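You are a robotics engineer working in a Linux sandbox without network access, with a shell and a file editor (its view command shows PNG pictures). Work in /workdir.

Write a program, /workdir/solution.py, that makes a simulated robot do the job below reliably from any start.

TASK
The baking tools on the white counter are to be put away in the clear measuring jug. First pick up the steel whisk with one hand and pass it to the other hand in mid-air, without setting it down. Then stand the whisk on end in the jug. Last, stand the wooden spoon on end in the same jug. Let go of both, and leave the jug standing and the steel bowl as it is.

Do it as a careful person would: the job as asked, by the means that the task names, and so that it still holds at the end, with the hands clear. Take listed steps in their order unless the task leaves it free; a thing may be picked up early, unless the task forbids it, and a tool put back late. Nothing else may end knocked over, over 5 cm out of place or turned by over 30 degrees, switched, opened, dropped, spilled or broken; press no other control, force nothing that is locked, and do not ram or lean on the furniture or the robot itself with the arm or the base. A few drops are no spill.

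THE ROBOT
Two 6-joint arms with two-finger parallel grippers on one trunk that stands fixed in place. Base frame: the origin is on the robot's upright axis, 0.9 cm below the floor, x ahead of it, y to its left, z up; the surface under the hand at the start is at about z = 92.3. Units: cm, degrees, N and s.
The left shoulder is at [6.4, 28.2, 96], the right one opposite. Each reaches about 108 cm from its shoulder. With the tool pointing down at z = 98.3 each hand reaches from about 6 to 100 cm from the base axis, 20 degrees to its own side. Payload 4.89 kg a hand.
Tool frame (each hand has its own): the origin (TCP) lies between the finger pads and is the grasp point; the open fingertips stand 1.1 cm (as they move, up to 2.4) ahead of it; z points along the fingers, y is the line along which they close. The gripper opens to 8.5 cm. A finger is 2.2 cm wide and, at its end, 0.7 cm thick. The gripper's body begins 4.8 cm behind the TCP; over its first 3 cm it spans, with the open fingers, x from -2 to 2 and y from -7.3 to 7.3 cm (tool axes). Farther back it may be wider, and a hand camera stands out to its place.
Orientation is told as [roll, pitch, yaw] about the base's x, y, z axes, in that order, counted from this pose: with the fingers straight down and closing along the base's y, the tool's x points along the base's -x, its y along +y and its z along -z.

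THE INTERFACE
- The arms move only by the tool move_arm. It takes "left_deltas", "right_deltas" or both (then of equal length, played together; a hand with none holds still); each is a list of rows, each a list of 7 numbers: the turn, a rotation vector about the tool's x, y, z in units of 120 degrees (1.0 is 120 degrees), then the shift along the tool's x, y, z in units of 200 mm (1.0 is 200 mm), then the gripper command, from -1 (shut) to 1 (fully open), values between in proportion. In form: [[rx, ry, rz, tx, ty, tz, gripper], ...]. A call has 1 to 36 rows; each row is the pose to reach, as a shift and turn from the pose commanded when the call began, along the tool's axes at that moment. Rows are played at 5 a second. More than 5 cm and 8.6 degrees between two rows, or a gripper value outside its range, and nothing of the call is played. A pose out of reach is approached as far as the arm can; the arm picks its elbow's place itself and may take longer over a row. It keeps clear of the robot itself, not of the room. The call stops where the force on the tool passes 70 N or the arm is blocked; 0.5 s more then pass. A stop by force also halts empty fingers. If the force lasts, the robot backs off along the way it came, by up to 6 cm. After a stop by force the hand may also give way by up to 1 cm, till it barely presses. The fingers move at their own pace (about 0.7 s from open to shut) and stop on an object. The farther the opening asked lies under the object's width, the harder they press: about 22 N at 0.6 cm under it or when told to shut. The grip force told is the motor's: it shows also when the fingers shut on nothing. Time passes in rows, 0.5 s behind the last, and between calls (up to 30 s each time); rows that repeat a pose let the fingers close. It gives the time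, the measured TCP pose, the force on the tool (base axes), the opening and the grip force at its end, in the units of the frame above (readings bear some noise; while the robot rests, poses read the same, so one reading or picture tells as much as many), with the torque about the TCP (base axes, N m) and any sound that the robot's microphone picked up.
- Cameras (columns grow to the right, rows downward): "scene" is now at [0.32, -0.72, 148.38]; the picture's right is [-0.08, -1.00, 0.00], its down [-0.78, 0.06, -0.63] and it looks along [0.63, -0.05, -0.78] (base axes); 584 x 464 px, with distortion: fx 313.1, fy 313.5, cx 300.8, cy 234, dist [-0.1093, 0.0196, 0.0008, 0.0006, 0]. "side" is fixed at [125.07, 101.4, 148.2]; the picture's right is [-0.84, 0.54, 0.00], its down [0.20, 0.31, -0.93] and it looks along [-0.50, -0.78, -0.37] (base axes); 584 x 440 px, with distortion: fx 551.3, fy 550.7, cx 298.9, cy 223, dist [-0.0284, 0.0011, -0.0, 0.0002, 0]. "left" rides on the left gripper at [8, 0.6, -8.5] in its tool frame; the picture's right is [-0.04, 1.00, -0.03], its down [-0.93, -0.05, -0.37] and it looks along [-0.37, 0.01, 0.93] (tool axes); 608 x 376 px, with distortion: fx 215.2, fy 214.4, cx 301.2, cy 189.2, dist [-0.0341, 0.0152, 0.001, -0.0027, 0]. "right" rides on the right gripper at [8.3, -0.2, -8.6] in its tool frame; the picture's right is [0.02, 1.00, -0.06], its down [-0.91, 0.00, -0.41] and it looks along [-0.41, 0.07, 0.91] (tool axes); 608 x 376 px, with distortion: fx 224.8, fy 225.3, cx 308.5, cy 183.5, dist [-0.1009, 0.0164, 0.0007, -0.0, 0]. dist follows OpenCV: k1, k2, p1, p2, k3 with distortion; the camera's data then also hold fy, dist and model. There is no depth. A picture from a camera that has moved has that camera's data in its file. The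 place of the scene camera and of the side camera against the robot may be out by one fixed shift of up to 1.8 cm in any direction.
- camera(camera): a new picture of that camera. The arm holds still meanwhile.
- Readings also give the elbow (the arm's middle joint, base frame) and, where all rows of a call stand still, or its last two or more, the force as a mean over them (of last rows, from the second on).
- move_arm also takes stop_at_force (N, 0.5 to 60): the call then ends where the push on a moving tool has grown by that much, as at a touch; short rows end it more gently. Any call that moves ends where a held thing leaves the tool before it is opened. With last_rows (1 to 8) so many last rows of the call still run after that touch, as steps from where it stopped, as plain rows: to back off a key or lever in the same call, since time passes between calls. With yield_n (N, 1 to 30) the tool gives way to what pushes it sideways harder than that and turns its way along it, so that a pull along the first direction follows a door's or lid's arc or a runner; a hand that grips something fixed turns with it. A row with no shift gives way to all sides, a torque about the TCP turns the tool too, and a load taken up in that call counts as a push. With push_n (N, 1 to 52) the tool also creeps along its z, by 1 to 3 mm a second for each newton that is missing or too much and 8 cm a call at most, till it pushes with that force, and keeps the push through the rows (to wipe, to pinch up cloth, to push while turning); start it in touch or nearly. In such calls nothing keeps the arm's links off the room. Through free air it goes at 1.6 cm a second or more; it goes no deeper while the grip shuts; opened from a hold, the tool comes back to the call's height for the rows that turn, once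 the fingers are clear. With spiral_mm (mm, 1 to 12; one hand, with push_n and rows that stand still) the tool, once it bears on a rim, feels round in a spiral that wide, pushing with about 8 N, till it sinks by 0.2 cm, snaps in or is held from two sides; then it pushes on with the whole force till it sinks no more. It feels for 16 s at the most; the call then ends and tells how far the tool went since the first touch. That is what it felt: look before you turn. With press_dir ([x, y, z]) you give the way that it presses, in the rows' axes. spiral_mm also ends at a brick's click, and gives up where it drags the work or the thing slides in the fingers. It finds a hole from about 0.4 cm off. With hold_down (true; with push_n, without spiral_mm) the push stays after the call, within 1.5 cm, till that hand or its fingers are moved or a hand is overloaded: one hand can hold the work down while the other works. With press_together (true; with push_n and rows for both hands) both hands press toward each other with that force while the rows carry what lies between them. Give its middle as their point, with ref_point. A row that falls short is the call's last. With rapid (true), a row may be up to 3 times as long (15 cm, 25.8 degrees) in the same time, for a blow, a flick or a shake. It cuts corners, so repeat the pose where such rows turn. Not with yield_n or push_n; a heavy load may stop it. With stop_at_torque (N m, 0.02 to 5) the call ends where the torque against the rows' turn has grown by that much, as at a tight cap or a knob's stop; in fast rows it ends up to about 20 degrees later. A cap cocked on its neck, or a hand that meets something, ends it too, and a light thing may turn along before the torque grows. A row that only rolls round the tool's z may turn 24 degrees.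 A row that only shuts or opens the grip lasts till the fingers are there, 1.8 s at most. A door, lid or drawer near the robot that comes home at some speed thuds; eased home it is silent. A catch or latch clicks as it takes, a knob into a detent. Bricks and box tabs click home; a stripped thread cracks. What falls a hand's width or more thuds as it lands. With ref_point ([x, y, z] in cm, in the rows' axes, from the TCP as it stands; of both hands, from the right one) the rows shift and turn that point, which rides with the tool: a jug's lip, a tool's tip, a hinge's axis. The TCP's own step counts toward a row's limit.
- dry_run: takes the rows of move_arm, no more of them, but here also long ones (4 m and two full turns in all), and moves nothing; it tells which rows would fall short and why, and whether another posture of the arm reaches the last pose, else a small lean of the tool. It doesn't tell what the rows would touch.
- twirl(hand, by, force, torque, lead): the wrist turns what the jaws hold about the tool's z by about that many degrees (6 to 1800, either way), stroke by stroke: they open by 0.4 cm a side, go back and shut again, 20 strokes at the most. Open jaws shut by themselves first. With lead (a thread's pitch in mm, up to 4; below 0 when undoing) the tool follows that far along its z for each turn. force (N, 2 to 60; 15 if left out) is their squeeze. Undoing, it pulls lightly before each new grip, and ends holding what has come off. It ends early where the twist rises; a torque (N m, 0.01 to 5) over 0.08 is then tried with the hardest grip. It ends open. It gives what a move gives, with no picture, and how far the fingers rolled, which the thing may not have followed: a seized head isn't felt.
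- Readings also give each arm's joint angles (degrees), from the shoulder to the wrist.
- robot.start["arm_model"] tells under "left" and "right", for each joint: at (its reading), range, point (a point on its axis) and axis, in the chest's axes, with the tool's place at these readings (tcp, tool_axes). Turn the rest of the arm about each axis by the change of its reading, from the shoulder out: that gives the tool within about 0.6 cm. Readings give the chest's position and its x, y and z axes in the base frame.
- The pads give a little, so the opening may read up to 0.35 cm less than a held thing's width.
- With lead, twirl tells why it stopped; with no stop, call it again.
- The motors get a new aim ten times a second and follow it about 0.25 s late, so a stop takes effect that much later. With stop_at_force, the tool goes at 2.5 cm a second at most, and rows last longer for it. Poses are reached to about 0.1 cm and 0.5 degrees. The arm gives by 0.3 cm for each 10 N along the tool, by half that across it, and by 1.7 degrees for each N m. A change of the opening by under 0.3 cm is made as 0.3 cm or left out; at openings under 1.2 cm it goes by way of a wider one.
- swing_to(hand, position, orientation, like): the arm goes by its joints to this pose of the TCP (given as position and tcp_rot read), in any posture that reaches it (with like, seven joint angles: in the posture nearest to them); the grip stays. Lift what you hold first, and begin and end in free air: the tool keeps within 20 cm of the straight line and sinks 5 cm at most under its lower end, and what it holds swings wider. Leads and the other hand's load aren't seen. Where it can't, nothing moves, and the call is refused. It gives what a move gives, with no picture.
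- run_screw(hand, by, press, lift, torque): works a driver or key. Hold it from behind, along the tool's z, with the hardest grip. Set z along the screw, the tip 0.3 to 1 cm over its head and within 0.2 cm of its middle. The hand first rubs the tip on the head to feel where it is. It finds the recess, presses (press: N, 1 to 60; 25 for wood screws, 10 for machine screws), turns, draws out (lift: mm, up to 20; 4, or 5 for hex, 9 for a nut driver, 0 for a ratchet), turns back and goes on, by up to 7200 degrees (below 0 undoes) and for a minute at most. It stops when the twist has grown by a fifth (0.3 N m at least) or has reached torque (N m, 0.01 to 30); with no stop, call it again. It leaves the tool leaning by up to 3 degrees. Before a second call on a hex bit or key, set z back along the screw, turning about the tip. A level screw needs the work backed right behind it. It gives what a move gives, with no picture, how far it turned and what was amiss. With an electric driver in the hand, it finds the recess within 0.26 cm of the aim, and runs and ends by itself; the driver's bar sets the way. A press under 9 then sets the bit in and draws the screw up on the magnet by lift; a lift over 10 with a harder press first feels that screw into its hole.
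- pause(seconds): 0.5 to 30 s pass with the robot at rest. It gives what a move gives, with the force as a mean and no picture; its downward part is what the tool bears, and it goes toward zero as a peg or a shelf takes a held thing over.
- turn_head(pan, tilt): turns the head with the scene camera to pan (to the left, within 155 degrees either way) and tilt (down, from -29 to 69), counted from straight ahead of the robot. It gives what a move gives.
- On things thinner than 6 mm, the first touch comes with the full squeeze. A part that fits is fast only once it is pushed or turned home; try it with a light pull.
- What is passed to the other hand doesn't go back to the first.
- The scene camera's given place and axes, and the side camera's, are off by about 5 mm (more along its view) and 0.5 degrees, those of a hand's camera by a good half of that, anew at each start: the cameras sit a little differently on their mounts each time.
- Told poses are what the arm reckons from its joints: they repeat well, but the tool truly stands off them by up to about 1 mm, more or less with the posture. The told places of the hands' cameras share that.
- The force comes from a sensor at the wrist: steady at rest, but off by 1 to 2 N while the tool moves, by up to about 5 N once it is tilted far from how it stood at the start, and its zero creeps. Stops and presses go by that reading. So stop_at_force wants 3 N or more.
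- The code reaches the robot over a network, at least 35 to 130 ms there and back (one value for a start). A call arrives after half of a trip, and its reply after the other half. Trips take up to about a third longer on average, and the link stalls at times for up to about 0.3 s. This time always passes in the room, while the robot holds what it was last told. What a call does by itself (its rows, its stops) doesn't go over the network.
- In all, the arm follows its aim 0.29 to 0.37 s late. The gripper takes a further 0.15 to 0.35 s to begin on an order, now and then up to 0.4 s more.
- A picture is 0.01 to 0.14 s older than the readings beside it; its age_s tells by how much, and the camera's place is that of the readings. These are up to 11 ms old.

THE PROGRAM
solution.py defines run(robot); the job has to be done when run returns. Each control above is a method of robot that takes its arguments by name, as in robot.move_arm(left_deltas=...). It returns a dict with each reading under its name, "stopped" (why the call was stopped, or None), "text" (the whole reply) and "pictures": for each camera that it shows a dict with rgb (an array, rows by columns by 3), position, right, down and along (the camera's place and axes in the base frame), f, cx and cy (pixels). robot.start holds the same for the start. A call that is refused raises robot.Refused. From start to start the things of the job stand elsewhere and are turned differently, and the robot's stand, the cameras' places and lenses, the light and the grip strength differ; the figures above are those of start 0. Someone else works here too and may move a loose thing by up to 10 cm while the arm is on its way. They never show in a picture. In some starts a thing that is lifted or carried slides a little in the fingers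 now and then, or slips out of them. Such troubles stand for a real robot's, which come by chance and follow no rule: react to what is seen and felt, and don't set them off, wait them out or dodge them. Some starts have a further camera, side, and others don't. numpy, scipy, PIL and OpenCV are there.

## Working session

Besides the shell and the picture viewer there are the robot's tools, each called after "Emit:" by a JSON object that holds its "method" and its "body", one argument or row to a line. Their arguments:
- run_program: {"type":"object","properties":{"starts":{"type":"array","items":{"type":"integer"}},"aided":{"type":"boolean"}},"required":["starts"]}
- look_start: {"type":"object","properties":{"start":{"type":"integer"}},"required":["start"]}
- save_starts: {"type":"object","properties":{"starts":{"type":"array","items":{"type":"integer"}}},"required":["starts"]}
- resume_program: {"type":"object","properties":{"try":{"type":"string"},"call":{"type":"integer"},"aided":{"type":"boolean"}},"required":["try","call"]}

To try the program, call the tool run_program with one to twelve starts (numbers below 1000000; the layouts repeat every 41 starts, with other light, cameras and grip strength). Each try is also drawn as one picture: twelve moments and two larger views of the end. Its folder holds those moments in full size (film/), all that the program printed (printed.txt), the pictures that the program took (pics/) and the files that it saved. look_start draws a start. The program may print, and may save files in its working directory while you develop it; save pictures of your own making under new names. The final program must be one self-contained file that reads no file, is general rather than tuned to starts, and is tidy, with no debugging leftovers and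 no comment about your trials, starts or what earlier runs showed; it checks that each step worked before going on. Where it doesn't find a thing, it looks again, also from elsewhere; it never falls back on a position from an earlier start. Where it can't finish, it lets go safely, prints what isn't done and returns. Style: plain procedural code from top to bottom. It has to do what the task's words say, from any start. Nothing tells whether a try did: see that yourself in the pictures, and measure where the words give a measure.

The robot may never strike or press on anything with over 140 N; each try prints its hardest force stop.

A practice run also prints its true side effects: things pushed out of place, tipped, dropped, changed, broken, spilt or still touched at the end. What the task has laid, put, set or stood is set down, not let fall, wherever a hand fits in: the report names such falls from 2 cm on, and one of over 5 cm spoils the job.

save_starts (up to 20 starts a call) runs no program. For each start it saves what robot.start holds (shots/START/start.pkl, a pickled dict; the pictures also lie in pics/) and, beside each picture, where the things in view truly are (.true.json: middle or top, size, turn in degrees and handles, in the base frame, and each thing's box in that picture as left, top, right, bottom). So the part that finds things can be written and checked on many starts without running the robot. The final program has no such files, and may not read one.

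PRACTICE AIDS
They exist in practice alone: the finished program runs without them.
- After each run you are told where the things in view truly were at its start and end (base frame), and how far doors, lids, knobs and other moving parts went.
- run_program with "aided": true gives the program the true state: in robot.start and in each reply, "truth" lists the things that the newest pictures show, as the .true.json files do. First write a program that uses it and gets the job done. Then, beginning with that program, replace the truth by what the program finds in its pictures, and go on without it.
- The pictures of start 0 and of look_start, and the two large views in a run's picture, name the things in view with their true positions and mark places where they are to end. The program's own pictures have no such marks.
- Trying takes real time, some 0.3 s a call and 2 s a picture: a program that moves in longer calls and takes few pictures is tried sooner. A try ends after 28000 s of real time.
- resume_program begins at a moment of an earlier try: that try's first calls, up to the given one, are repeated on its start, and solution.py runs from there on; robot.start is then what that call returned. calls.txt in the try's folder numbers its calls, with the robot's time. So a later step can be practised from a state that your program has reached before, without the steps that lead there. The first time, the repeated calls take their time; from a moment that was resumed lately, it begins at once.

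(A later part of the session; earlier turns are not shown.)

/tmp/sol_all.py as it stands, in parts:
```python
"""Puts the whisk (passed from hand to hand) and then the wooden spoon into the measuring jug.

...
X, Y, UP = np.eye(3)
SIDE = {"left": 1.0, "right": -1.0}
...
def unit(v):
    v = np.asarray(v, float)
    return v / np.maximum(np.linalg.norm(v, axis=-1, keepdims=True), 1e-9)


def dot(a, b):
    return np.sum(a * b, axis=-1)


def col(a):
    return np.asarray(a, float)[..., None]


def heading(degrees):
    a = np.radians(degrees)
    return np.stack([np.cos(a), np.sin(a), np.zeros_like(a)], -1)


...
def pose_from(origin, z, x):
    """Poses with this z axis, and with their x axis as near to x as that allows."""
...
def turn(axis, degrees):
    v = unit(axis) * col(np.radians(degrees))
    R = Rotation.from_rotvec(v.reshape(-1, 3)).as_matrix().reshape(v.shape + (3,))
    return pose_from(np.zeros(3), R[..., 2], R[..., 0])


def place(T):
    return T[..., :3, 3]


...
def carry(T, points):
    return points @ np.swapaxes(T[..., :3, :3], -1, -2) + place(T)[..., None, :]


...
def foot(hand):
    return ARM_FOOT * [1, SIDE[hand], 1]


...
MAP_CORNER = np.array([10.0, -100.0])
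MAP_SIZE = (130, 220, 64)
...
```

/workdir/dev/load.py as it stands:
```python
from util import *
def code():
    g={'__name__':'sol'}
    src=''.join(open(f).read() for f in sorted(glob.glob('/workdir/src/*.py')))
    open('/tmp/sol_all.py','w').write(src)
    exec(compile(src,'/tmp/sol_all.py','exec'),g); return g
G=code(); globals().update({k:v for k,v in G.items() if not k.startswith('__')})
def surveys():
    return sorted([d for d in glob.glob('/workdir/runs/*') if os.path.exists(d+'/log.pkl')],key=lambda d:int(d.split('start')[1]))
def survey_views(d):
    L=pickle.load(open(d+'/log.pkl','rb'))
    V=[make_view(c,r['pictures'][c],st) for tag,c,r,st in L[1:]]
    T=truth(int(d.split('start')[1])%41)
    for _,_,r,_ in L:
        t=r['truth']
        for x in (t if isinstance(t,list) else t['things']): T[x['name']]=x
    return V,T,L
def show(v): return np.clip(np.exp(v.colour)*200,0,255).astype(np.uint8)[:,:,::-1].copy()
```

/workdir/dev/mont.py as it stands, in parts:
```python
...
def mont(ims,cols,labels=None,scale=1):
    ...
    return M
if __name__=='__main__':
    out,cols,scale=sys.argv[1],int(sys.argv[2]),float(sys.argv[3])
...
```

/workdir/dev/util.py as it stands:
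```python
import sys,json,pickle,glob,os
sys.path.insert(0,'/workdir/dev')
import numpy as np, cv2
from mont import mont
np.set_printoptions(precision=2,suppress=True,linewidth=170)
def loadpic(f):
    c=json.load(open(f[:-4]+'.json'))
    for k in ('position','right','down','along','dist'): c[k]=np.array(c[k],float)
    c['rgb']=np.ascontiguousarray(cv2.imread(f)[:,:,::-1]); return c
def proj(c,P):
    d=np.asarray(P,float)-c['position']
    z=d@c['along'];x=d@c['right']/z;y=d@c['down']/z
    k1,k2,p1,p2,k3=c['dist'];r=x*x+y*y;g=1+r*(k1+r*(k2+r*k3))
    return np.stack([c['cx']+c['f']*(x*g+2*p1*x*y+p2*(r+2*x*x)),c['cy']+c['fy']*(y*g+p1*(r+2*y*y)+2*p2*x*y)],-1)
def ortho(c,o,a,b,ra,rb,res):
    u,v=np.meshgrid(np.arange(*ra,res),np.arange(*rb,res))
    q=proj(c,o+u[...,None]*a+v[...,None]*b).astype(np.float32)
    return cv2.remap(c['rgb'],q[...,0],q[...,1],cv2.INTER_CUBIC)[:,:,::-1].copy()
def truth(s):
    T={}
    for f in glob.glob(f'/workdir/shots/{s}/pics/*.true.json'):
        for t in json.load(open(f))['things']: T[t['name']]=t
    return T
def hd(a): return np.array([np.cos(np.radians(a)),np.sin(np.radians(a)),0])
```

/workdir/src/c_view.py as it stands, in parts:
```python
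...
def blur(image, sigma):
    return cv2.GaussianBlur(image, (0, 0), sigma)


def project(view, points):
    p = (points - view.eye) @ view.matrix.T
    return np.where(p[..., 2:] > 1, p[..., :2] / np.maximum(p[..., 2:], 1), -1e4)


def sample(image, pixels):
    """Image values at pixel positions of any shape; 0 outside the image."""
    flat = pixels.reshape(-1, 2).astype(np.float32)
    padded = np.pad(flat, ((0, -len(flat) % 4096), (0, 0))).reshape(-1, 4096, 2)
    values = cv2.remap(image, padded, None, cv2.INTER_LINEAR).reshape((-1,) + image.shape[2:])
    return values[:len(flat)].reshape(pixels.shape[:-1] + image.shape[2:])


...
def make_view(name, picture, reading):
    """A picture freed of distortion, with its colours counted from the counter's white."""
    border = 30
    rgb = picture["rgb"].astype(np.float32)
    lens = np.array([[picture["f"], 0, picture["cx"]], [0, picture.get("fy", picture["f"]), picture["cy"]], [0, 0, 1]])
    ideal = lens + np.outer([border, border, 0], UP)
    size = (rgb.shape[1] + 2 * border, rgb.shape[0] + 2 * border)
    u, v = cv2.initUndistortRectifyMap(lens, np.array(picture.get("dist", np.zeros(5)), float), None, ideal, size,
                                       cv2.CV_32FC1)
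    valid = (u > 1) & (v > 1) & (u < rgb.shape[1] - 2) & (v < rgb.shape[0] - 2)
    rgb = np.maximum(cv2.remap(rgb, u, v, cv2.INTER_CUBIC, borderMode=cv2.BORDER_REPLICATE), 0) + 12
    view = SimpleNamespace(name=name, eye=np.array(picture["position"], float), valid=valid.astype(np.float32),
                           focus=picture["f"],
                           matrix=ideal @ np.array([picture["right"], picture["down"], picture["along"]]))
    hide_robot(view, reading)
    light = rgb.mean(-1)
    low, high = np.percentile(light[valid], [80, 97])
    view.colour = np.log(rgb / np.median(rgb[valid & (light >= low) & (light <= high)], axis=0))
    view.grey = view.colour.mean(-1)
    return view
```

```bash
cd /workdir; cat > src/e_find.py <<'E'


# ---------------------------------------------------------------- finding the whisk, the spoon and the jug

def flanks(stations, radii, count):
    """Outline rows along both sides of a round body. A row is an ellipsoid on the thing's axis (its station and
    three half-axes) and the way that the outline faces there (0 toward the head, 90 to the side)."""
    s = np.linspace(stations[0], stations[-1], count)
    r = np.interp(s, stations, radii)
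    facing = 90 + np.degrees(np.arctan(np.gradient(r, s)))
    return [(a, 0.01, b, b, side * c) for a, b, c in zip(s, r, facing) for side in (-1, 1)]


def rounding(station, half_axes, facings):
    return [(station, *half_axes, facing) for facing in facings]


WHISK = SimpleNamespace(
    name="whisk", butt=-13.4, tip=14.45, thick=2.0, lying_height=1.96, lying_slope=3.9, least_score=0.22,
    outline=np.array(flanks([-12.6, -2.2], [1.0, 0.92], 9) + rounding(-13.1, (0.3, 1, 1), [170, 180, 190])
                     + flanks([-0.8, 2, 5, 7.5, 9.4], [0.6, 1.0, 1.75, 2.4, 2.7], 9)
                     + rounding(10.3, (4.1, 2.7, 2.7), [-90, -79, -65, -47, -25, 0, 25, 47, 65, 79, 90])))
SPOON = SimpleNamespace(
    name="spoon", butt=-14.95, tip=14.95, thick=1.25, lying_height=0.7, lying_slope=0.8, least_score=0.3,
    outline=np.array(flanks([-14.2, 5.5], [0.68, 0.55], 14) + rounding(-14.5, (0.45, 0.68, 0.68), [160, 180, 200])
                     + rounding(10.7, (4.25, 2.4, 0.7), [0, *np.outer([-1, 1], [25, 48, 65, 78, 90, 102, 116]).flat])))
JUG = SimpleNamespace(
    name="jug", height=14.5, floor=0.4, least_score=0.25,
    outline=np.array(flanks([0.7, 13.8], [4.6, 5.8], 11) + rounding(0.1, (0.01, 4.5, 4.5), range(115, 246, 13))
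                     + rounding(14.4, (0.01, 5.9, 5.9), range(-75, 76, 25))))


def outline(thing, T, eye):
    """A thing's outline seen from eye: points on its axis, the outline's points, and its outward directions."""
    R = T[..., :3, :3]
    centres = thing.outline[:, :1] * X
    toward = unit((eye - place(T))[..., None, :] @ R - centres)
    side = unit(np.cross(toward, X))
    facing = np.radians(thing.outline[:, 4:])
    outward = np.cos(facing) * np.cross(side, toward) + np.sin(facing) * side
    edge = centres + thing.outline[:, 1:4] * unit(thing.outline[:, 1:4] * outward)
    return carry(T, centres), carry(T, edge), outward @ np.swapaxes(R, -1, -2)


def ramp(value, low, high):
    return np.clip((value - low) / (high - low), 0, 1)


def woodness(colour):
    warm = colour[..., 0] - colour[..., 2]
    green = colour[..., 1] - (colour[..., 0] + colour[..., 2]) / 2 - 0.07 * warm
    return ramp(warm, 0.08, 0.45) * ramp(np.abs(green), 0.2, 0.1) * ramp(colour[..., 0], -1.1, -0.5)


def whiteness(colour):
    return ramp(colour.mean(-1), -0.75, -0.45) * ramp(np.ptp(colour, axis=-1), 0.3, 0.18)


def streaks(grey, sigma):
    """Strength (0 to 1) and doubled direction of the lines and edges at each pixel."""
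    grey = blur(grey, 0.7)
    gx, gy = cv2.Scharr(grey, -1, 1, 0) / 32, cv2.Scharr(grey, -1, 0, 1) / 32
    tensor = blur(np.stack([gx * gx + gy * gy, gx * gx - gy * gy, 2 * gx * gy], -1), 1.0)
    return blur(tensor / (tensor[..., :1] + 0.022 ** 2), sigma)


def marks(view, thing, near):
    """The image in which a thing's outline is looked for, smoothed to suit its distance."""
    sigma = round(max(0.6, 0.14 * view.focus / np.linalg.norm(near - view.eye)) * 2) / 2
    if (thing.name, sigma) not in view.marks:
        if thing is WHISK:
            image = streaks(view.grey, sigma) * col(1 - 0.8 * woodness(blur(view.colour, 1.5)))
        elif thing is SPOON:
            image = blur(woodness(blur(view.colour, 0.6)), sigma)
        else:
            image = blur(np.stack([view.grey, whiteness(view.colour)], -1), sigma + 0.3)
        view.marks[thing.name, sigma] = image.astype(np.float32)
    return view.marks[thing.name, sigma]


def evidence(view, thing, T):
    """For each outline point of each pose: how well the view bears it out, and whether the view shows it."""
    image = marks(view, thing, place(T).reshape(-1, 3).mean(0))
    centre, edge, outward = outline(thing, T, view.eye)
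    at = project(view, edge)
    step = (project(view, edge + 0.1 * outward) - at) * 10
    size = np.linalg.norm(step, axis=-1, keepdims=True)
    step = step * np.maximum(1, 3.2 / np.maximum(size, 0.1))
    if thing is WHISK:
        along = unit(project(view, edge + 0.1 * np.cross(outward, unit(edge - view.eye))) - at)
        facing = np.stack([np.full(along.shape[:-1], 0.15), along[..., 1] ** 2 - along[..., 0] ** 2,
                           -2 * along[..., 0] * along[..., 1]], -1)
        inner = sample(image, 0.35 * at + 0.65 * project(view, centre))
        value = dot(0.75 * sample(image, at - 0.08 * step) + 0.25 * inner, facing)
        value = value - 0.7 * np.maximum(dot(sample(image, at + 0.9 * step), facing), 0)
    elif thing is SPOON:
        value = sample(image, at - 0.4 * step) - sample(image, at + 0.45 * step)
    else:
        inside, outside = sample(image, at - 0.25 * step), sample(image, at + 0.45 * step)
        clear = sample(image, at - 1.5 * step)[..., 1]
        value = np.tanh((outside[..., 0] - inside[..., 0]) / 0.05) * clear
    return value, sample(view.valid, at)


def match(views, thing, T):
    total, shown = 0, 0
    for view in views:
        value, seen = evidence(view, thing, T)
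        total, shown = total + np.mean(value * seen, -1), shown + np.mean(seen, -1)
    return total / np.maximum(shown, 0.6 * len(views))


def best_views(views, thing, T, count):
    """The views that show most of the thing, and show it largest."""
    shown = [sample(v.valid, project(v, outline(thing, T, v.eye)[1])).mean() for v in views]
    order = np.argsort([-s ** 2 * v.focus / np.linalg.norm(v.eye - place(T)) for s, v in zip(shown, views)])
    return [views[i] for i in order[:count] if shown[i] > 0.45]


def climb(score, start, spread, rounds=9, tries=120):
    """Seeks the values near start that score highest, by ever narrower random tries."""
    random = np.random.default_rng(0)
    best, spread, top = np.array(start, float), np.array(spread, float), 0.0
    for _ in range(rounds):
        values = best + spread * random.normal(size=(tries, len(best))) * col(np.arange(tries) > 0)
        scores = score(values)
        best, top, spread = values[scores.argmax()], scores.max(), spread * 0.65
    return best, top


def resting(thing, values, level):
    """Poses of a thing on the counter, from x, y and (for a utensil) its heading."""
    spot = values[..., :1] * X + values[..., 1:2] * Y + level * UP
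    if thing is JUG:
        return pose_from(spot, X, UP)
    return pose_from(spot + thing.lying_height * UP, UP, heading(values[..., 2])) @ turn(Y, -thing.lying_slope)


def fit_resting(views, thing, start, level, rounds=8):
    """Fits a thing on the counter with each camera by itself, as each is a little off in its own way."""
    fits, scores, weights = [], [], []
    T = resting(thing, np.array(start), level)
    for name in sorted({v.name for v in views}):
        own = best_views([v for v in views if v.name == name], thing, T, 3)
        if own:
            values, score = climb(lambda v: match(own, thing, resting(thing, v, level)), start,
                                  [0.7, 0.7, 2.5][:len(start)], rounds, 60)
            fits.append(values)
            scores.append(score)
            weights.append((max(score, 0.01) / np.linalg.norm(own[0].eye - place(T))) ** 2)
    if not fits:
        return np.array(start), 0.0
    return np.average(fits, 0, weights), float(np.average(scores, 0, weights))


def plan_view(level, pixel):
    x, y = np.meshgrid(*(np.arange(0, size, pixel) for size in MAP_SIZE[:2]), indexing="ij")
    return np.stack([x + MAP_CORNER[0], y + MAP_CORNER[1], np.full(x.shape, level)], -1)


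def seen_from_above(views, images, points):
    total, shown = 0, 0
    for view, image in zip(views, images):
        pixels = project(view, points)
        seen = sample(view.valid, pixels)
        total, shown = total + sample(image, pixels) * seen, shown + seen
    return total / np.maximum(shown, 1)


def peaks(scores, apart, count):
    rows, cols = np.nonzero((scores == ndimage.maximum_filter(scores, apart)) & (scores > 0))
    return [(rows[i], cols[i]) for i in np.argsort(-scores[rows, cols])[:count]]


def utensil_guesses(views, thing, level, allowed):
    """Likely places and headings of a lying utensil: its shape slid over a plan of the counter."""
    points = plan_view(level + thing.lying_height, 0.5)
    if thing is SPOON:
        images = [woodness(v.colour) for v in views]
    else:
        images = [streaks(v.grey, 0.5)[..., 0] * ramp(np.ptp(blur(v.colour, 1.5), axis=-1), 0.25, 0.12) for v in views]
    plan = seen_from_above(views, images, points)
    headings, scores = np.arange(0, 360, 5.0), []
    for angle in headings:
        centre, edge, outward = outline(thing, turn(UP, angle), 1000 * UP)
        shape = np.zeros((75, 75), np.float32)
        for spots, weight in ((centre, 0.5), (edge - 0.3 * outward, 0.5), (edge + 1.6 * outward, -1)):
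            np.add.at(shape, tuple(np.round(spots[:, :2] * 2 + 37).astype(int).T), weight)
        scores.append(cv2.filter2D(plan, -1, blur(shape, 0.7)))
    scores = np.array(scores)
    best = scores.max(0) * np.kron(allowed, np.ones((2, 2)))
    return [(*points[i, j, :2], headings[scores[:, i, j].argmax()]) for i, j in peaks(best, 9, 6)]


def jug_guesses(views, level, allowed):
    points = plan_view(level, 1.0)
    scores = np.zeros(allowed.shape)
    for cells in np.array_split(np.argwhere(allowed), allowed.sum() // 1500 + 1):
        scores[tuple(cells.T)] = match(views, JUG, resting(JUG, points[tuple(cells.T)], level))
    return [points[i, j, :2] for i, j in peaks(scores, 5, 5)]


def find(views, thing, level, allowed):
    """Where on the allowed squares of the counter the thing rests, and how well it is borne out there."""
    guesses = jug_guesses(views, level, allowed) if thing is JUG else utensil_guesses(views, thing, level, allowed)
    return [fit_resting(views, thing, guess, level) for guess in guesses]
E
python3 - <<'E'
s=open('/workdir/src/c_view.py').read()
s=s.replace('focus=picture["f"],\n','focus=picture["f"], marks={},\n')
open('/workdir/src/c_view.py','w').write(s)
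s=open('/workdir/src/e_find.py').read()
s+='''

def counter_top(views, level):
    """The squares of the map that belong to the white counter."""
    white = seen_from_above(views, [ramp(v.grey, -0.45, -0.25) for v in views], plan_view(level, 1.0)) > 0.7
    labels, _ = ndimage.label(ndimage.binary_opening(white, iterations=2))
    largest = np.bincount(labels[labels > 0], minlength=2).argmax()
    top = np.zeros(white.shape, np.uint8)
    return cv2.fillConvexPoly(top, cv2.convexHull(np.argwhere(labels.T == largest).astype(np.int32)), 1) > 0
'''
open('/workdir/src/e_find.py','w').write(s)
E
cat > dev/evalfind.py <<'E'
import sys,time;sys.path.insert(0,'/workdir/dev')
from load import *
from multiprocessing import Pool
cv2.setNumThreads(1)
def err(th,v,T):
    if th is JUG: return v[:2]-T['jug']['top'][:2]
    t=T['whisk' if th is WHISK else 'wooden spoon'];h=np.array(t['handles'][0]);a=t['yaw']+(1.8 if th is WHISK else 0);d=hd(a)
    e=np.append(v[:2],0)+hd(v[2])*(-8.0 if th is WHISK else -6)-h
    return np.array([e@d,e@hd(a+90),(v[2]-a+180)%360-180])
def one(d):
    s=int(d.split('start')[1]);V,T,L=survey_views(d);V=[v for v in V if v.name!='scene'];z=T['whisk']['foot_top_z'][0]
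    top=counter_top(V,z);o='%3d'%s;t=time.time()
    for th in (WHISK,SPOON,JUG):
        F=find(V if th is not JUG else V[3::3],th,z,top)
        ok=[np.abs(err(th,v,T)/[1,1,4][:len(v)]).max()<2.5 for v,_ in F]
        good=[(sc,i) for i,(v,sc) in enumerate(F) if ok[i]];bad=max([sc for i,(v,sc) in enumerate(F) if not ok[i]],default=0)
        if good:
            sc,i=max(good);o+=' | #%d %.2f (%.2f)%s %-17s'%(ok.index(True),sc,bad,'!' if bad>sc-0.05 else ' ',' '.join('%.1f'%x for x in err(th,F[i][0],T)))
        else: o+=' | MISSED (%.2f)                   '%bad
    P=plan_view(z,1.0);im=np.clip(np.exp(seen_from_above(V,[v.grey for v in V],P))*200,0,255).astype(np.uint8);im=cv2.cvtColor(im,cv2.COLOR_GRAY2BGR);im[top,0]//=2
    return o+' %.1fs'%(time.time()-t),im[::-1,::-1]
if __name__=='__main__':
    D=[d for d in surveys() if len(sys.argv)<2 or d.split('start')[1] in sys.argv[1:]]
    with Pool(2) as p: R=p.map(one,D)
    print('\n'.join(r[0] for r in R));cv2.imwrite('/tmp/a.png',mont([r[1] for r in R],7,[r[0][:3] for r in R]))
E
OMP_NUM_THREADS=1 timeout 560 python3 dev/evalfind.py
```

```text
 41 | #0 0.59 (0.45)  -0.4 0.2 -1.8     | #0 0.76 (0.27)  -0.2 0.2 0.4      | #0 0.80 (0.53)  -0.4 -0.5         3.0s
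 42 | #0 0.57 (0.52)! -0.7 -0.2 0.2     | #0 0.54 (0.21)  -0.1 0.0 0.0      | #0 0.70 (0.53)  -0.8 -0.5         2.9s
 43 | #1 0.48 (0.43)! -0.8 -0.8 0.1     | #0 0.51 (0.18)  -1.0 0.4 -0.1     | #0 0.86 (0.53)  -0.7 -1.0         2.8s
 44 | #0 0.52 (0.49)! -0.0 0.3 -1.8     | #0 0.76 (0.24)  0.2 -0.3 -0.4     | #0 0.73 (0.64)  -1.1 -0.6         2.8s
 45 | #2 0.52 (0.56)! -0.7 0.4 -1.5     | #0 0.84 (0.29)  0.2 -0.2 -0.2     | #1 0.59 (0.44)  -0.8 -1.6         2.9s
 46 | #0 0.55 (0.50)  -0.4 -0.1 -0.8    | #0 0.76 (0.25)  0.1 0.2 -0.2      | #0 0.78 (0.64)  -0.3 -0.3         2.9s
 47 | #0 0.62 (0.50)  0.0 0.0 -0.7      | #0 0.75 (0.21)  0.1 0.1 -0.4      | #0 0.79 (0.56)  -0.5 -0.4         2.7s
 48 | #0 0.63 (0.45)  0.0 -0.1 -1.0     | #0 0.85 (0.42)  -0.1 -0.1 -0.4    | #0 0.80 (0.59)  -0.2 0.0          3.0s
 49 | #0 0.53 (0.46)  -0.5 -0.9 1.0     | #0 0.92 (0.59)  0.5 0.0 -0.4      | #0 0.79 (0.57)  -0.9 -0.3         2.9s
 50 | #0 0.58 (0.60)! 0.0 0.2 -1.5      | #0 0.78 (0.31)  0.4 -0.0 0.2      | #0 0.75 (0.59)  -0.7 -0.6         2.8s
 51 | #0 0.57 (0.50)  0.3 0.3 -1.2      | #0 0.81 (0.26)  -0.3 -0.2 0.3     | #0 0.93 (0.62)  -0.1 -0.6         2.7s
 52 | #0 0.62 (0.47)  -0.4 -0.1 -1.0    | #0 0.88 (0.38)  -0.2 0.1 0.3      | #0 0.76 (0.44)  0.0 -0.3          2.9s
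 53 | #2 0.46 (0.44)! -0.4 -0.4 -0.2    | #0 0.67 (0.35)  -0.3 -0.1 0.1     | #0 0.71 (0.42)  -0.3 -0.3         3.6s
 54 | #0 0.50 (0.45)! -0.2 0.0 -0.5     | #0 0.77 (0.26)  0.1 -0.2 -0.4     | MISSED (0.53)                    3.3s
 55 | #0 0.58 (0.38)  -0.4 0.1 -1.1     | #0 0.81 (0.27)  -0.1 0.0 -0.1     | #0 0.83 (0.53)  -0.0 0.1          3.4s
 56 | #5 0.54 (0.45)  -0.5 0.5 -1.2     | #0 0.84 (0.29)  0.1 0.3 0.5       | #0 0.80 (0.48)  -0.3 -0.6         3.5s
 57 | MISSED (0.41)                    | #0 0.78 (0.24)  -0.1 0.0 0.4      | #2 0.82 (0.58)  -0.5 -0.7         2.8s
 58 | #0 0.54 (0.37)  -0.4 0.0 -0.8     | #0 0.84 (0.27)  -0.1 -0.0 -0.4    | #0 0.77 (0.54)  -0.5 -0.3         3.3s
 59 | #0 0.59 (0.49)  -0.1 -0.4 -1.5    | #0 0.81 (0.23)  0.5 -0.2 0.6      | MISSED (0.46)                    3.3s
 60 | #0 0.53 (0.44)  -1.1 -0.0 -0.6    | #0 0.75 (0.46)  -0.1 -0.1 -0.3    | #0 0.83 (0.58)  -0.4 -0.3         3.4s
 61 | #0 0.56 (0.50)  -0.5 0.0 -0.2     | #0 0.81 (0.22)  0.3 0.0 -0.3      | #0 0.70 (0.56)  -0.6 -0.3         3.4s
 62 | #0 0.51 (0.45)  0.1 -0.2 -0.6     | #0 0.83 (0.33)  0.1 0.1 -0.0      | #2 0.76 (0.56)  -0.3 -0.9         2.9s
 63 | #1 0.54 (0.53)! -0.1 0.0 -1.2     | #0 0.63 (0.28)  0.1 0.1 0.1       | #0 0.66 (0.49)  -1.0 -0.3         3.5s
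 65 | #0 0.59 (0.48)  -0.3 0.4 -1.6     | #0 0.75 (0.25)  -0.3 0.1 -0.5     | #0 0.80 (0.50)  -0.7 -0.5         3.5s
 66 | #0 0.56 (0.36)  -0.5 -0.1 -0.7    | #0 0.83 (0.28)  0.4 -0.2 0.4      | #0 0.85 (0.49)  -0.4 -0.0         3.5s
 67 | #0 0.56 (0.46)  -0.2 -0.3 -0.2    | #0 0.71 (0.21)  -0.3 -0.2 0.0     | MISSED (0.47)                    3.6s
 68 | MISSED (0.52)                    | #0 0.65 (0.32)  0.3 0.1 0.2       | #0 0.76 (0.53)  -0.3 -0.3         3.4s
 69 | #3 0.51 (0.47)! -0.4 0.3 -1.6     | #0 0.87 (0.25)  -0.1 0.3 -0.1     | #0 0.81 (0.47)  0.2 -0.2          3.3s
 70 | #1 0.54 (0.47)  -0.3 0.2 -2.3     | #0 0.87 (0.27)  0.2 -0.1 -0.6     | #0 0.90 (0.48)  -0.3 -0.8         3.2s
 71 | #1 0.54 (0.56)! -0.5 -0.1 -1.0    | #0 0.77 (0.23)  0.2 -0.1 0.3      | #1 0.76 (0.53)  -0.7 -0.4         3.4s
 73 | #1 0.51 (0.49)! -0.4 0.5 -2.5     | #0 0.89 (0.53)  -0.1 -0.3 0.1     | #3 0.83 (0.53)  -0.6 -0.3         3.4s
 74 | #0 0.61 (0.53)  -0.3 0.3 -2.1     | #0 0.86 (0.27)  0.1 0.1 0.2       | #0 0.83 (0.53)  -0.6 -0.7         3.4s
 75 | #0 0.54 (0.49)  -0.2 -0.2 -0.6    | #0 0.75 (0.24)  -0.0 0.1 -0.1     | #0 0.81 (0.57)  -0.6 -0.1         3.4s
 77 | #0 0.64 (0.51)  -0.3 0.5 -1.7     | #0 0.77 (0.41)  -0.3 0.4 -0.4     | #0 0.81 (0.49)  -0.5 -0.6         3.5s
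 79 | #0 0.54 (0.50)! 0.4 0.2 -1.2      | #0 0.86 (0.27)  0.3 -0.2 0.3      | #0 0.73 (0.44)  -1.1 -0.5         3.5s
 80 | #0 0.57 (0.45)  -0.2 -0.0 -1.5    | #0 0.93 (0.41)  0.2 -0.1 0.0      | #0 0.76 (0.46)  -0.4 0.0          3.4s
 83 | #0 0.57 (0.52)! -0.3 -0.4 0.3     | #0 0.81 (0.26)  -0.1 0.0 -0.1     | #0 0.79 (0.61)  -0.8 -0.5         3.5s
```

View /tmp/a.png

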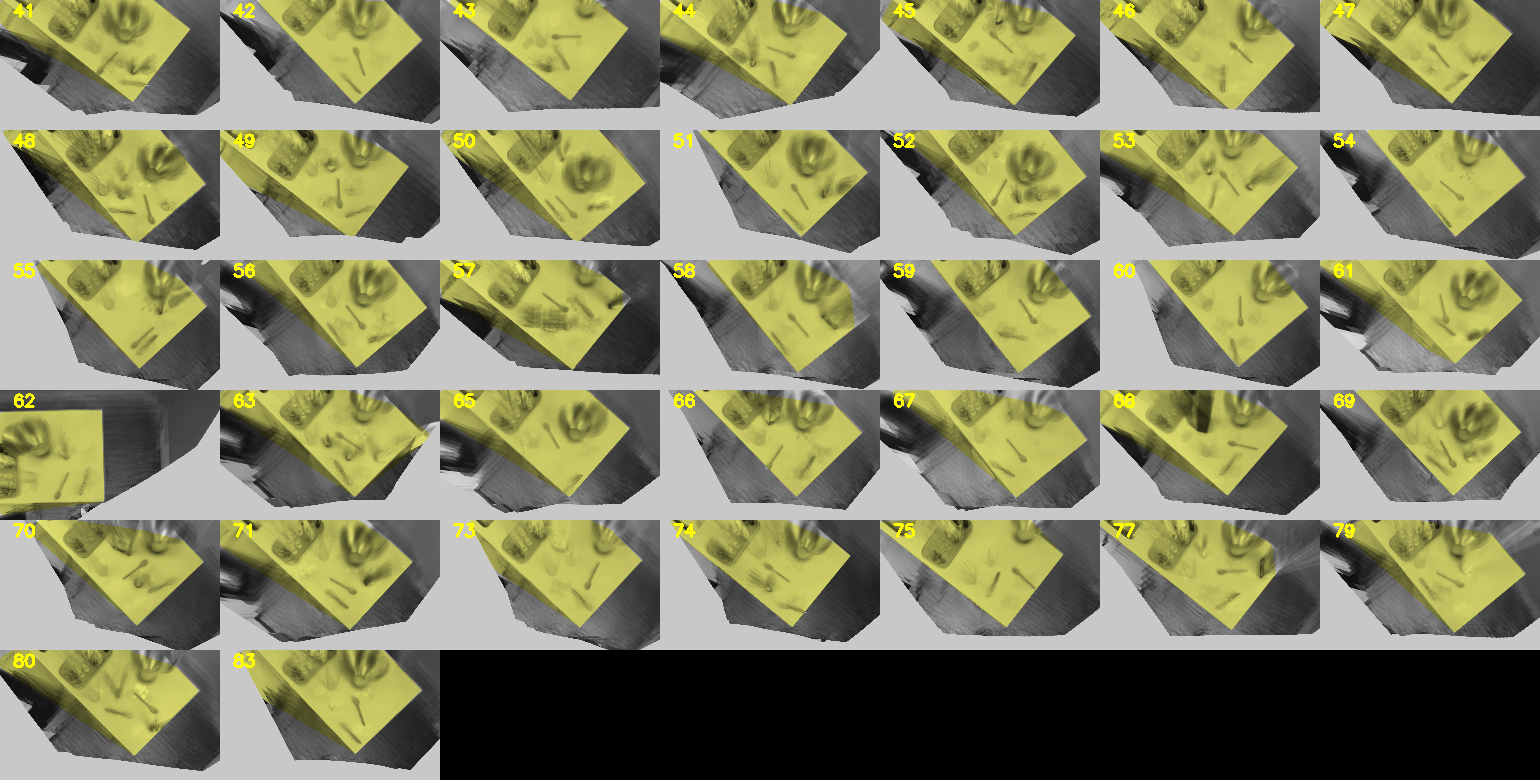

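```bash
cd /workdir; cat >> dev/load.py <<'E'
def draw(im,v,th,T,c=(0,0,255),k=1):
    for p in project(v,outline(th,T,v.eye)[1]):
        if abs(p).max()<3000: cv2.circle(im,tuple(np.round((p+.5)*k-.5).astype(int)),1,c,-1)
def crop(v,th,T,others=(),n=300,pad=1.25):
    p=project(v,outline(th,T,v.eye)[1]);p=p[np.abs(p).max(1)<3000];p=np.clip(p,0,v.valid.shape[::-1]);c=(p.max(0)+p.min(0))/2;r=max(20,np.ptp(p,axis=0).max()/2*pad);k=n/2/r
    im=cv2.warpAffine(show(v),np.array([[k,0,n/2-k*c[0]],[0,k,n/2-k*c[1]]]),(n,n),flags=cv2.INTER_CUBIC)
    for U,colr in others:
        for q in project(v,outline(th,U,v.eye)[1]):
            if abs(q).max()<3000: cv2.circle(im,tuple(np.round((q-c)*k+n/2).astype(int)),1,colr,-1)
    return im
E
cat > /tmp/t.py <<'E'
import sys,time;sys.path.insert(0,'/workdir/dev')
from load import *
from evalfind import err
ims=[]
for s,th in [(45,WHISK),(50,WHISK),(71,WHISK),(57,WHISK),(68,WHISK),(63,WHISK),(54,JUG),(59,JUG),(67,JUG),(45,JUG)]:
    d=[d for d in surveys() if d.endswith('start%d'%s)][0]
    V,T,L=survey_views(d);V=[v for v in V if v.name!='scene'];z=T['whisk']['foot_top_z'][0]
    F=find(V if th is not JUG else V[3::3],th,z,counter_top(V,z))
    tv=np.array(T['jug']['top'][:2] if th is JUG else [*T['whisk']['centre'][:2],T['whisk']['yaw']]);f=fit_resting(V,th,tv,z)
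    print(s,th.name,'true',tv,err(th,f[0],T),round(f[1],2),[(np.round(err(th,v,T)).tolist(),round(sc,2)) for v,sc in F[:4]])
    b=max(F,key=lambda f:f[1])[0]
    for h in SIDE:
        v=best_views([v for v in V if v.name==h],th,resting(th,tv,z),1)[0]
        ims.append(crop(v,th,resting(th,tv,z),[(resting(th,f[0],z),(0,160,0)),(resting(th,b,z),(0,0,255))]))
cv2.imwrite('/tmp/a.png',mont(ims,6,scale=0.85))
E
timeout 500 python3 /tmp/t.py
```

```text
45 whisk true [ 64.3 -28.6 148. ] [-0.75  0.37 -1.54] 0.52 [([17.0, -94.0, 83.0], 0.3), ([-49.0, 15.0, -100.0], 0.48), ([-1.0, 0.0, -2.0], 0.52), ([19.0, -107.0, -94.0], 0.43)]
50 whisk true [  58.9    5.2 -141. ] [ 0.03  0.2  -1.54] 0.58 [([0.0, 0.0, -1.0], 0.58), ([-76.0, -35.0, -165.0], 0.6), ([-72.0, -34.0, -165.0], 0.6), ([-6.0, 85.0, 179.0], 0.47)]
71 whisk true [59.4  2.5 51. ] [-0.47 -0.12 -1.07] 0.54 [([-22.0, -74.0, -7.0], 0.46), ([-0.0, -0.0, -1.0], 0.54), ([131.0, -6.0, 179.0], 0.41), ([104.0, 4.0, -3.0], 0.56)]
57 whisk true [ 91.5 -23.7  40. ] [-0.24 -1.15  1.38] 0.47 [([124.0, 73.0, 5.0], 0.32), ([124.0, 73.0, 5.0], 0.31), ([129.0, 73.0, -171.0], 0.29), ([113.0, 64.0, 8.0], 0.38)]
68 whisk true [ 64.8  -9.9 -41. ] [-0.89 -0.38  0.02] 0.44 [([-36.0, 97.0, 101.0], 0.52), ([60.0, -20.0, -174.0], 0.35), ([-41.0, 123.0, -78.0], 0.41), ([67.0, -20.0, -176.0], 0.35)]
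63 whisk true [  56.5   -3.  -151. ] [-0.07  0.01 -1.21] 0.54 [([-14.0, 80.0, 8.0], 0.53), ([-0.0, 0.0, -1.0], 0.54), ([-74.0, -29.0, -166.0], 0.37), ([-102.0, -35.0, 8.0], 0.25)]
54 jug true [82.9 13.2] [-1.   -0.02] 0.58 [([39.0, 0.0], 0.4), ([34.0, 8.0], 0.39), ([39.0, 3.0], 0.47), ([26.0, 16.0], 0.44)]
59 jug true [87.3 18.8] [-1.32 -0.43] 0.63 [([-23.0, -24.0], 0.46), ([43.0, -3.0], 0.39), ([32.0, -8.0], 0.39), ([16.0, 4.0], 0.37)]
67 jug true [90.8 19.4] [-0.56 -0.15] 0.7 [([40.0, -0.0], 0.39), ([25.0, -1.0], 0.43), ([30.0, -6.0], 0.43), ([17.0, 8.0], 0.38)]
45 jug true [73.5 13.3] [-0.32 -0.14] 0.65 [([28.0, 29.0], 0.44), ([-1.0, -2.0], 0.59), ([41.0, 22.0], 0.43), ([42.0, 16.0], 0.44)]
```

View /tmp/a.png

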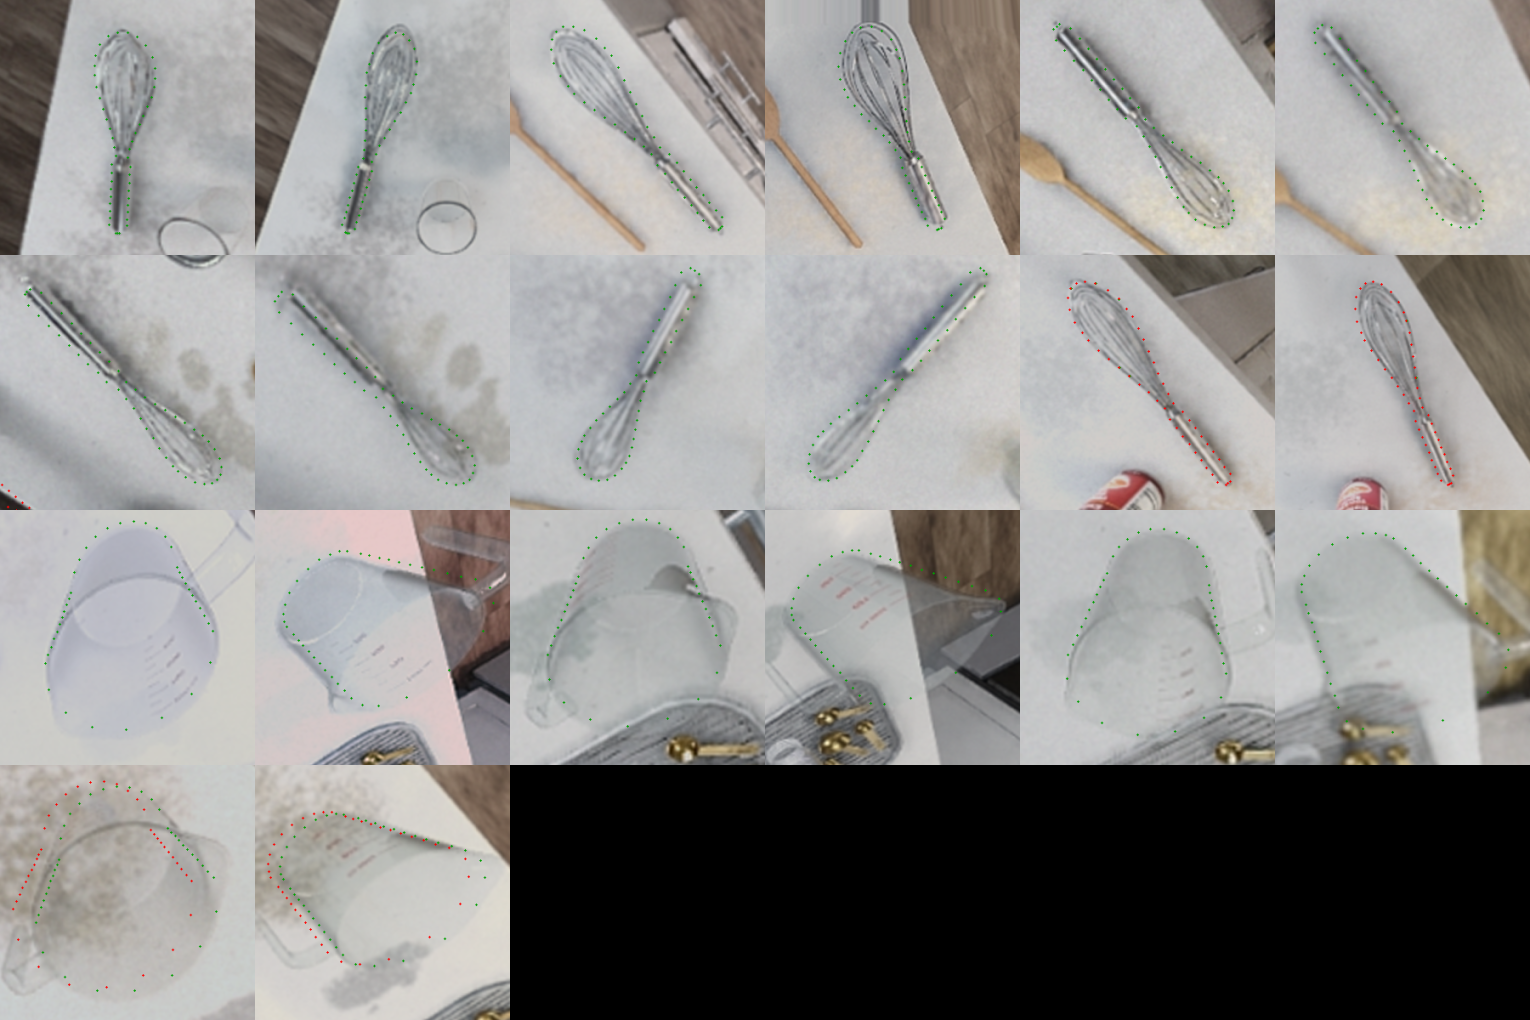

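```bash
cd /workdir; python3 - <<'E'
s=open('src/e_find.py').read()
a=s.index("def flanks");b=s.index("def ramp")
s=s[:a]+'''def flanks(stations, radii, count):
    """Outline rows along both sides of a round body. A row holds an ellipsoid on the thing's axis (its station
    and three half-axes), the angle round it (0 toward the head, 90 to the side) and the body's taper."""
    s = np.linspace(stations[0], stations[-1], count)
    r = np.interp(s, stations, radii)
    return [(a, 0.01, b, b, side, taper) for a, b, taper in zip(s, r, np.gradient(r, s)) for side in (-90, 90)]


def rounding(station, half_axes, angles):
    return [(station, *half_axes, angle, 0) for angle in angles]


WHISK = SimpleNamespace(
    name="whisk", butt=-13.4, tip=14.45, thick=2.0, lying_height=1.96, lying_slope=3.9, least_score=0.22,
    outline=np.array(flanks([-12.6, -2.2], [1.0, 0.92], 9) + rounding(-13.1, (0.3, 1, 1), [150, 180, 210])
                     + flanks([-0.8, 2, 5, 7.5, 9.4], [0.6, 1.0, 1.75, 2.4, 2.7], 9)
                     + rounding(10.3, (4.1, 2.7, 2.7), range(-90, 91, 18))))
SPOON = SimpleNamespace(
    name="spoon", butt=-14.95, tip=14.95, thick=1.25, lying_height=0.7, lying_slope=0.8, least_score=0.3,
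    outline=np.array(flanks([-14.2, 5.5], [0.68, 0.55], 14) + rounding(-14.5, (0.45, 0.68, 0.68), [150, 180, 210])
                     + rounding(10.7, (4.25, 2.4, 0.7), range(-133, 134, 19))))
JUG = SimpleNamespace(
    name="jug", height=14.5, floor=0.4, least_score=0.25,
    outline=np.array(flanks([0.7, 13.8], [4.6, 5.8], 11) + rounding(0.1, (0.01, 4.5, 4.5), range(120, 241, 15))
                     + rounding(0.3, (0.01, 4.5, 4.5), range(-60, 61, 15))
                     + rounding(14.4, (0.01, 5.9, 5.9), range(120, 241, 15))
                     + rounding(14.4, (0.01, 5.9, 5.9), range(-60, 61, 15))))


def outline(thing, T, eye):
    """A thing's outline seen from eye: points on its axis, the outline's points, and its outward directions."""
    R = T[..., :3, :3]
    centres, half_axes, angle = thing.outline[:, :1] * X, thing.outline[:, 1:4], np.radians(thing.outline[:, 4:5])
    toward = unit((eye - place(T))[..., None, :] @ R - centres)
    side = unit(np.cross(toward, X))
    ahead = np.cross(side, toward)
    outward = unit(np.cos(angle) * ahead * col(np.linalg.norm(half_axes * side, axis=-1))
                   + np.sin(angle) * side * col(np.linalg.norm(half_axes * ahead, axis=-1)))
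    back = np.clip(thing.outline[:, 5:] / np.maximum(ahead[..., :1], 0.01), -1, 1)
    outward = np.sqrt(1 - back ** 2) * outward - back * ahead
    edge = centres + half_axes * unit(half_axes * outward)
    return carry(T, centres), carry(T, edge), outward @ np.swapaxes(R, -1, -2)


'''+s[b:]
a=s.index("def counter_top")
s=s[:a]+'''def counter_top(views, level):
    """The squares of the map that belong to the white counter, as far as the arms could matter."""
    points = plan_view(level, 1.0)
    near = np.minimum(*(np.linalg.norm(points - foot(hand), axis=-1) for hand in SIDE)) < 122
    white = seen_from_above(views, [ramp(v.grey, -0.4, -0.2) for v in views], points) > 0.75
    labels, _ = ndimage.label(ndimage.binary_opening(white & near, iterations=4))
    largest = np.bincount(labels[labels > 0], minlength=2).argmax()
    top = np.zeros(white.shape, np.uint8)
    return cv2.fillConvexPoly(top, cv2.convexHull(np.argwhere(labels.T == largest).astype(np.int32)), 1) > 0
'''
open('src/e_find.py','w').write(s)
E
cat > /tmp/t.py <<'E'
import sys,time;sys.path.insert(0,'/workdir/dev')
from load import *
rows=[];off=np.arange(-2,2.001,0.02);M=[]
for d in surveys():
    V,T,L=survey_views(d);z=T['whisk']['foot_top_z'][0];J=resting(JUG,np.array(T['jug']['top'][:2]),z)
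    for h in SIDE:
        acc=0;n=1e-6
        for v in best_views([v for v in V if v.name==h],JUG,J,3):
            c,e,o=outline(JUG,J,v.eye);px=project(v,e[:,None]+o[:,None]*off[:,None]);g=sample(v.grey,px);w=sample(v.valid,px).min(1,keepdims=True)*(g.min(1,keepdims=True)>-0.45)
            g=g-g.mean(1,keepdims=True);acc=acc+g*w;n=n+w
        r=[acc[k].sum(0)/n[k].sum() for k in (slice(0,22),slice(22,31),slice(31,40),slice(40,49),slice(49,58))]
        M.append(r);rows.append(np.concatenate([np.append(x,[-1]*6) for x in r]))
im=np.clip(128+np.array(rows)*1100,0,255).astype(np.uint8);im=cv2.cvtColor(np.repeat(im,6,0),cv2.COLOR_GRAY2BGR)
M=np.mean(M,0);pl=np.full((200,im.shape[1],3),255,np.uint8)
for k in range(5): cv2.polylines(pl,[np.column_stack([k*207+np.arange(201),100-M[k]*1000]).astype(np.int32)],False,(0,0,0))
im=np.vstack([im,pl])
for k in range(5): im[::4,k*207+100]=(0,0,255)
cv2.imwrite('/tmp/a.png',im)
E
timeout 500 python3 /tmp/t.py
```

```text
(no output)
```

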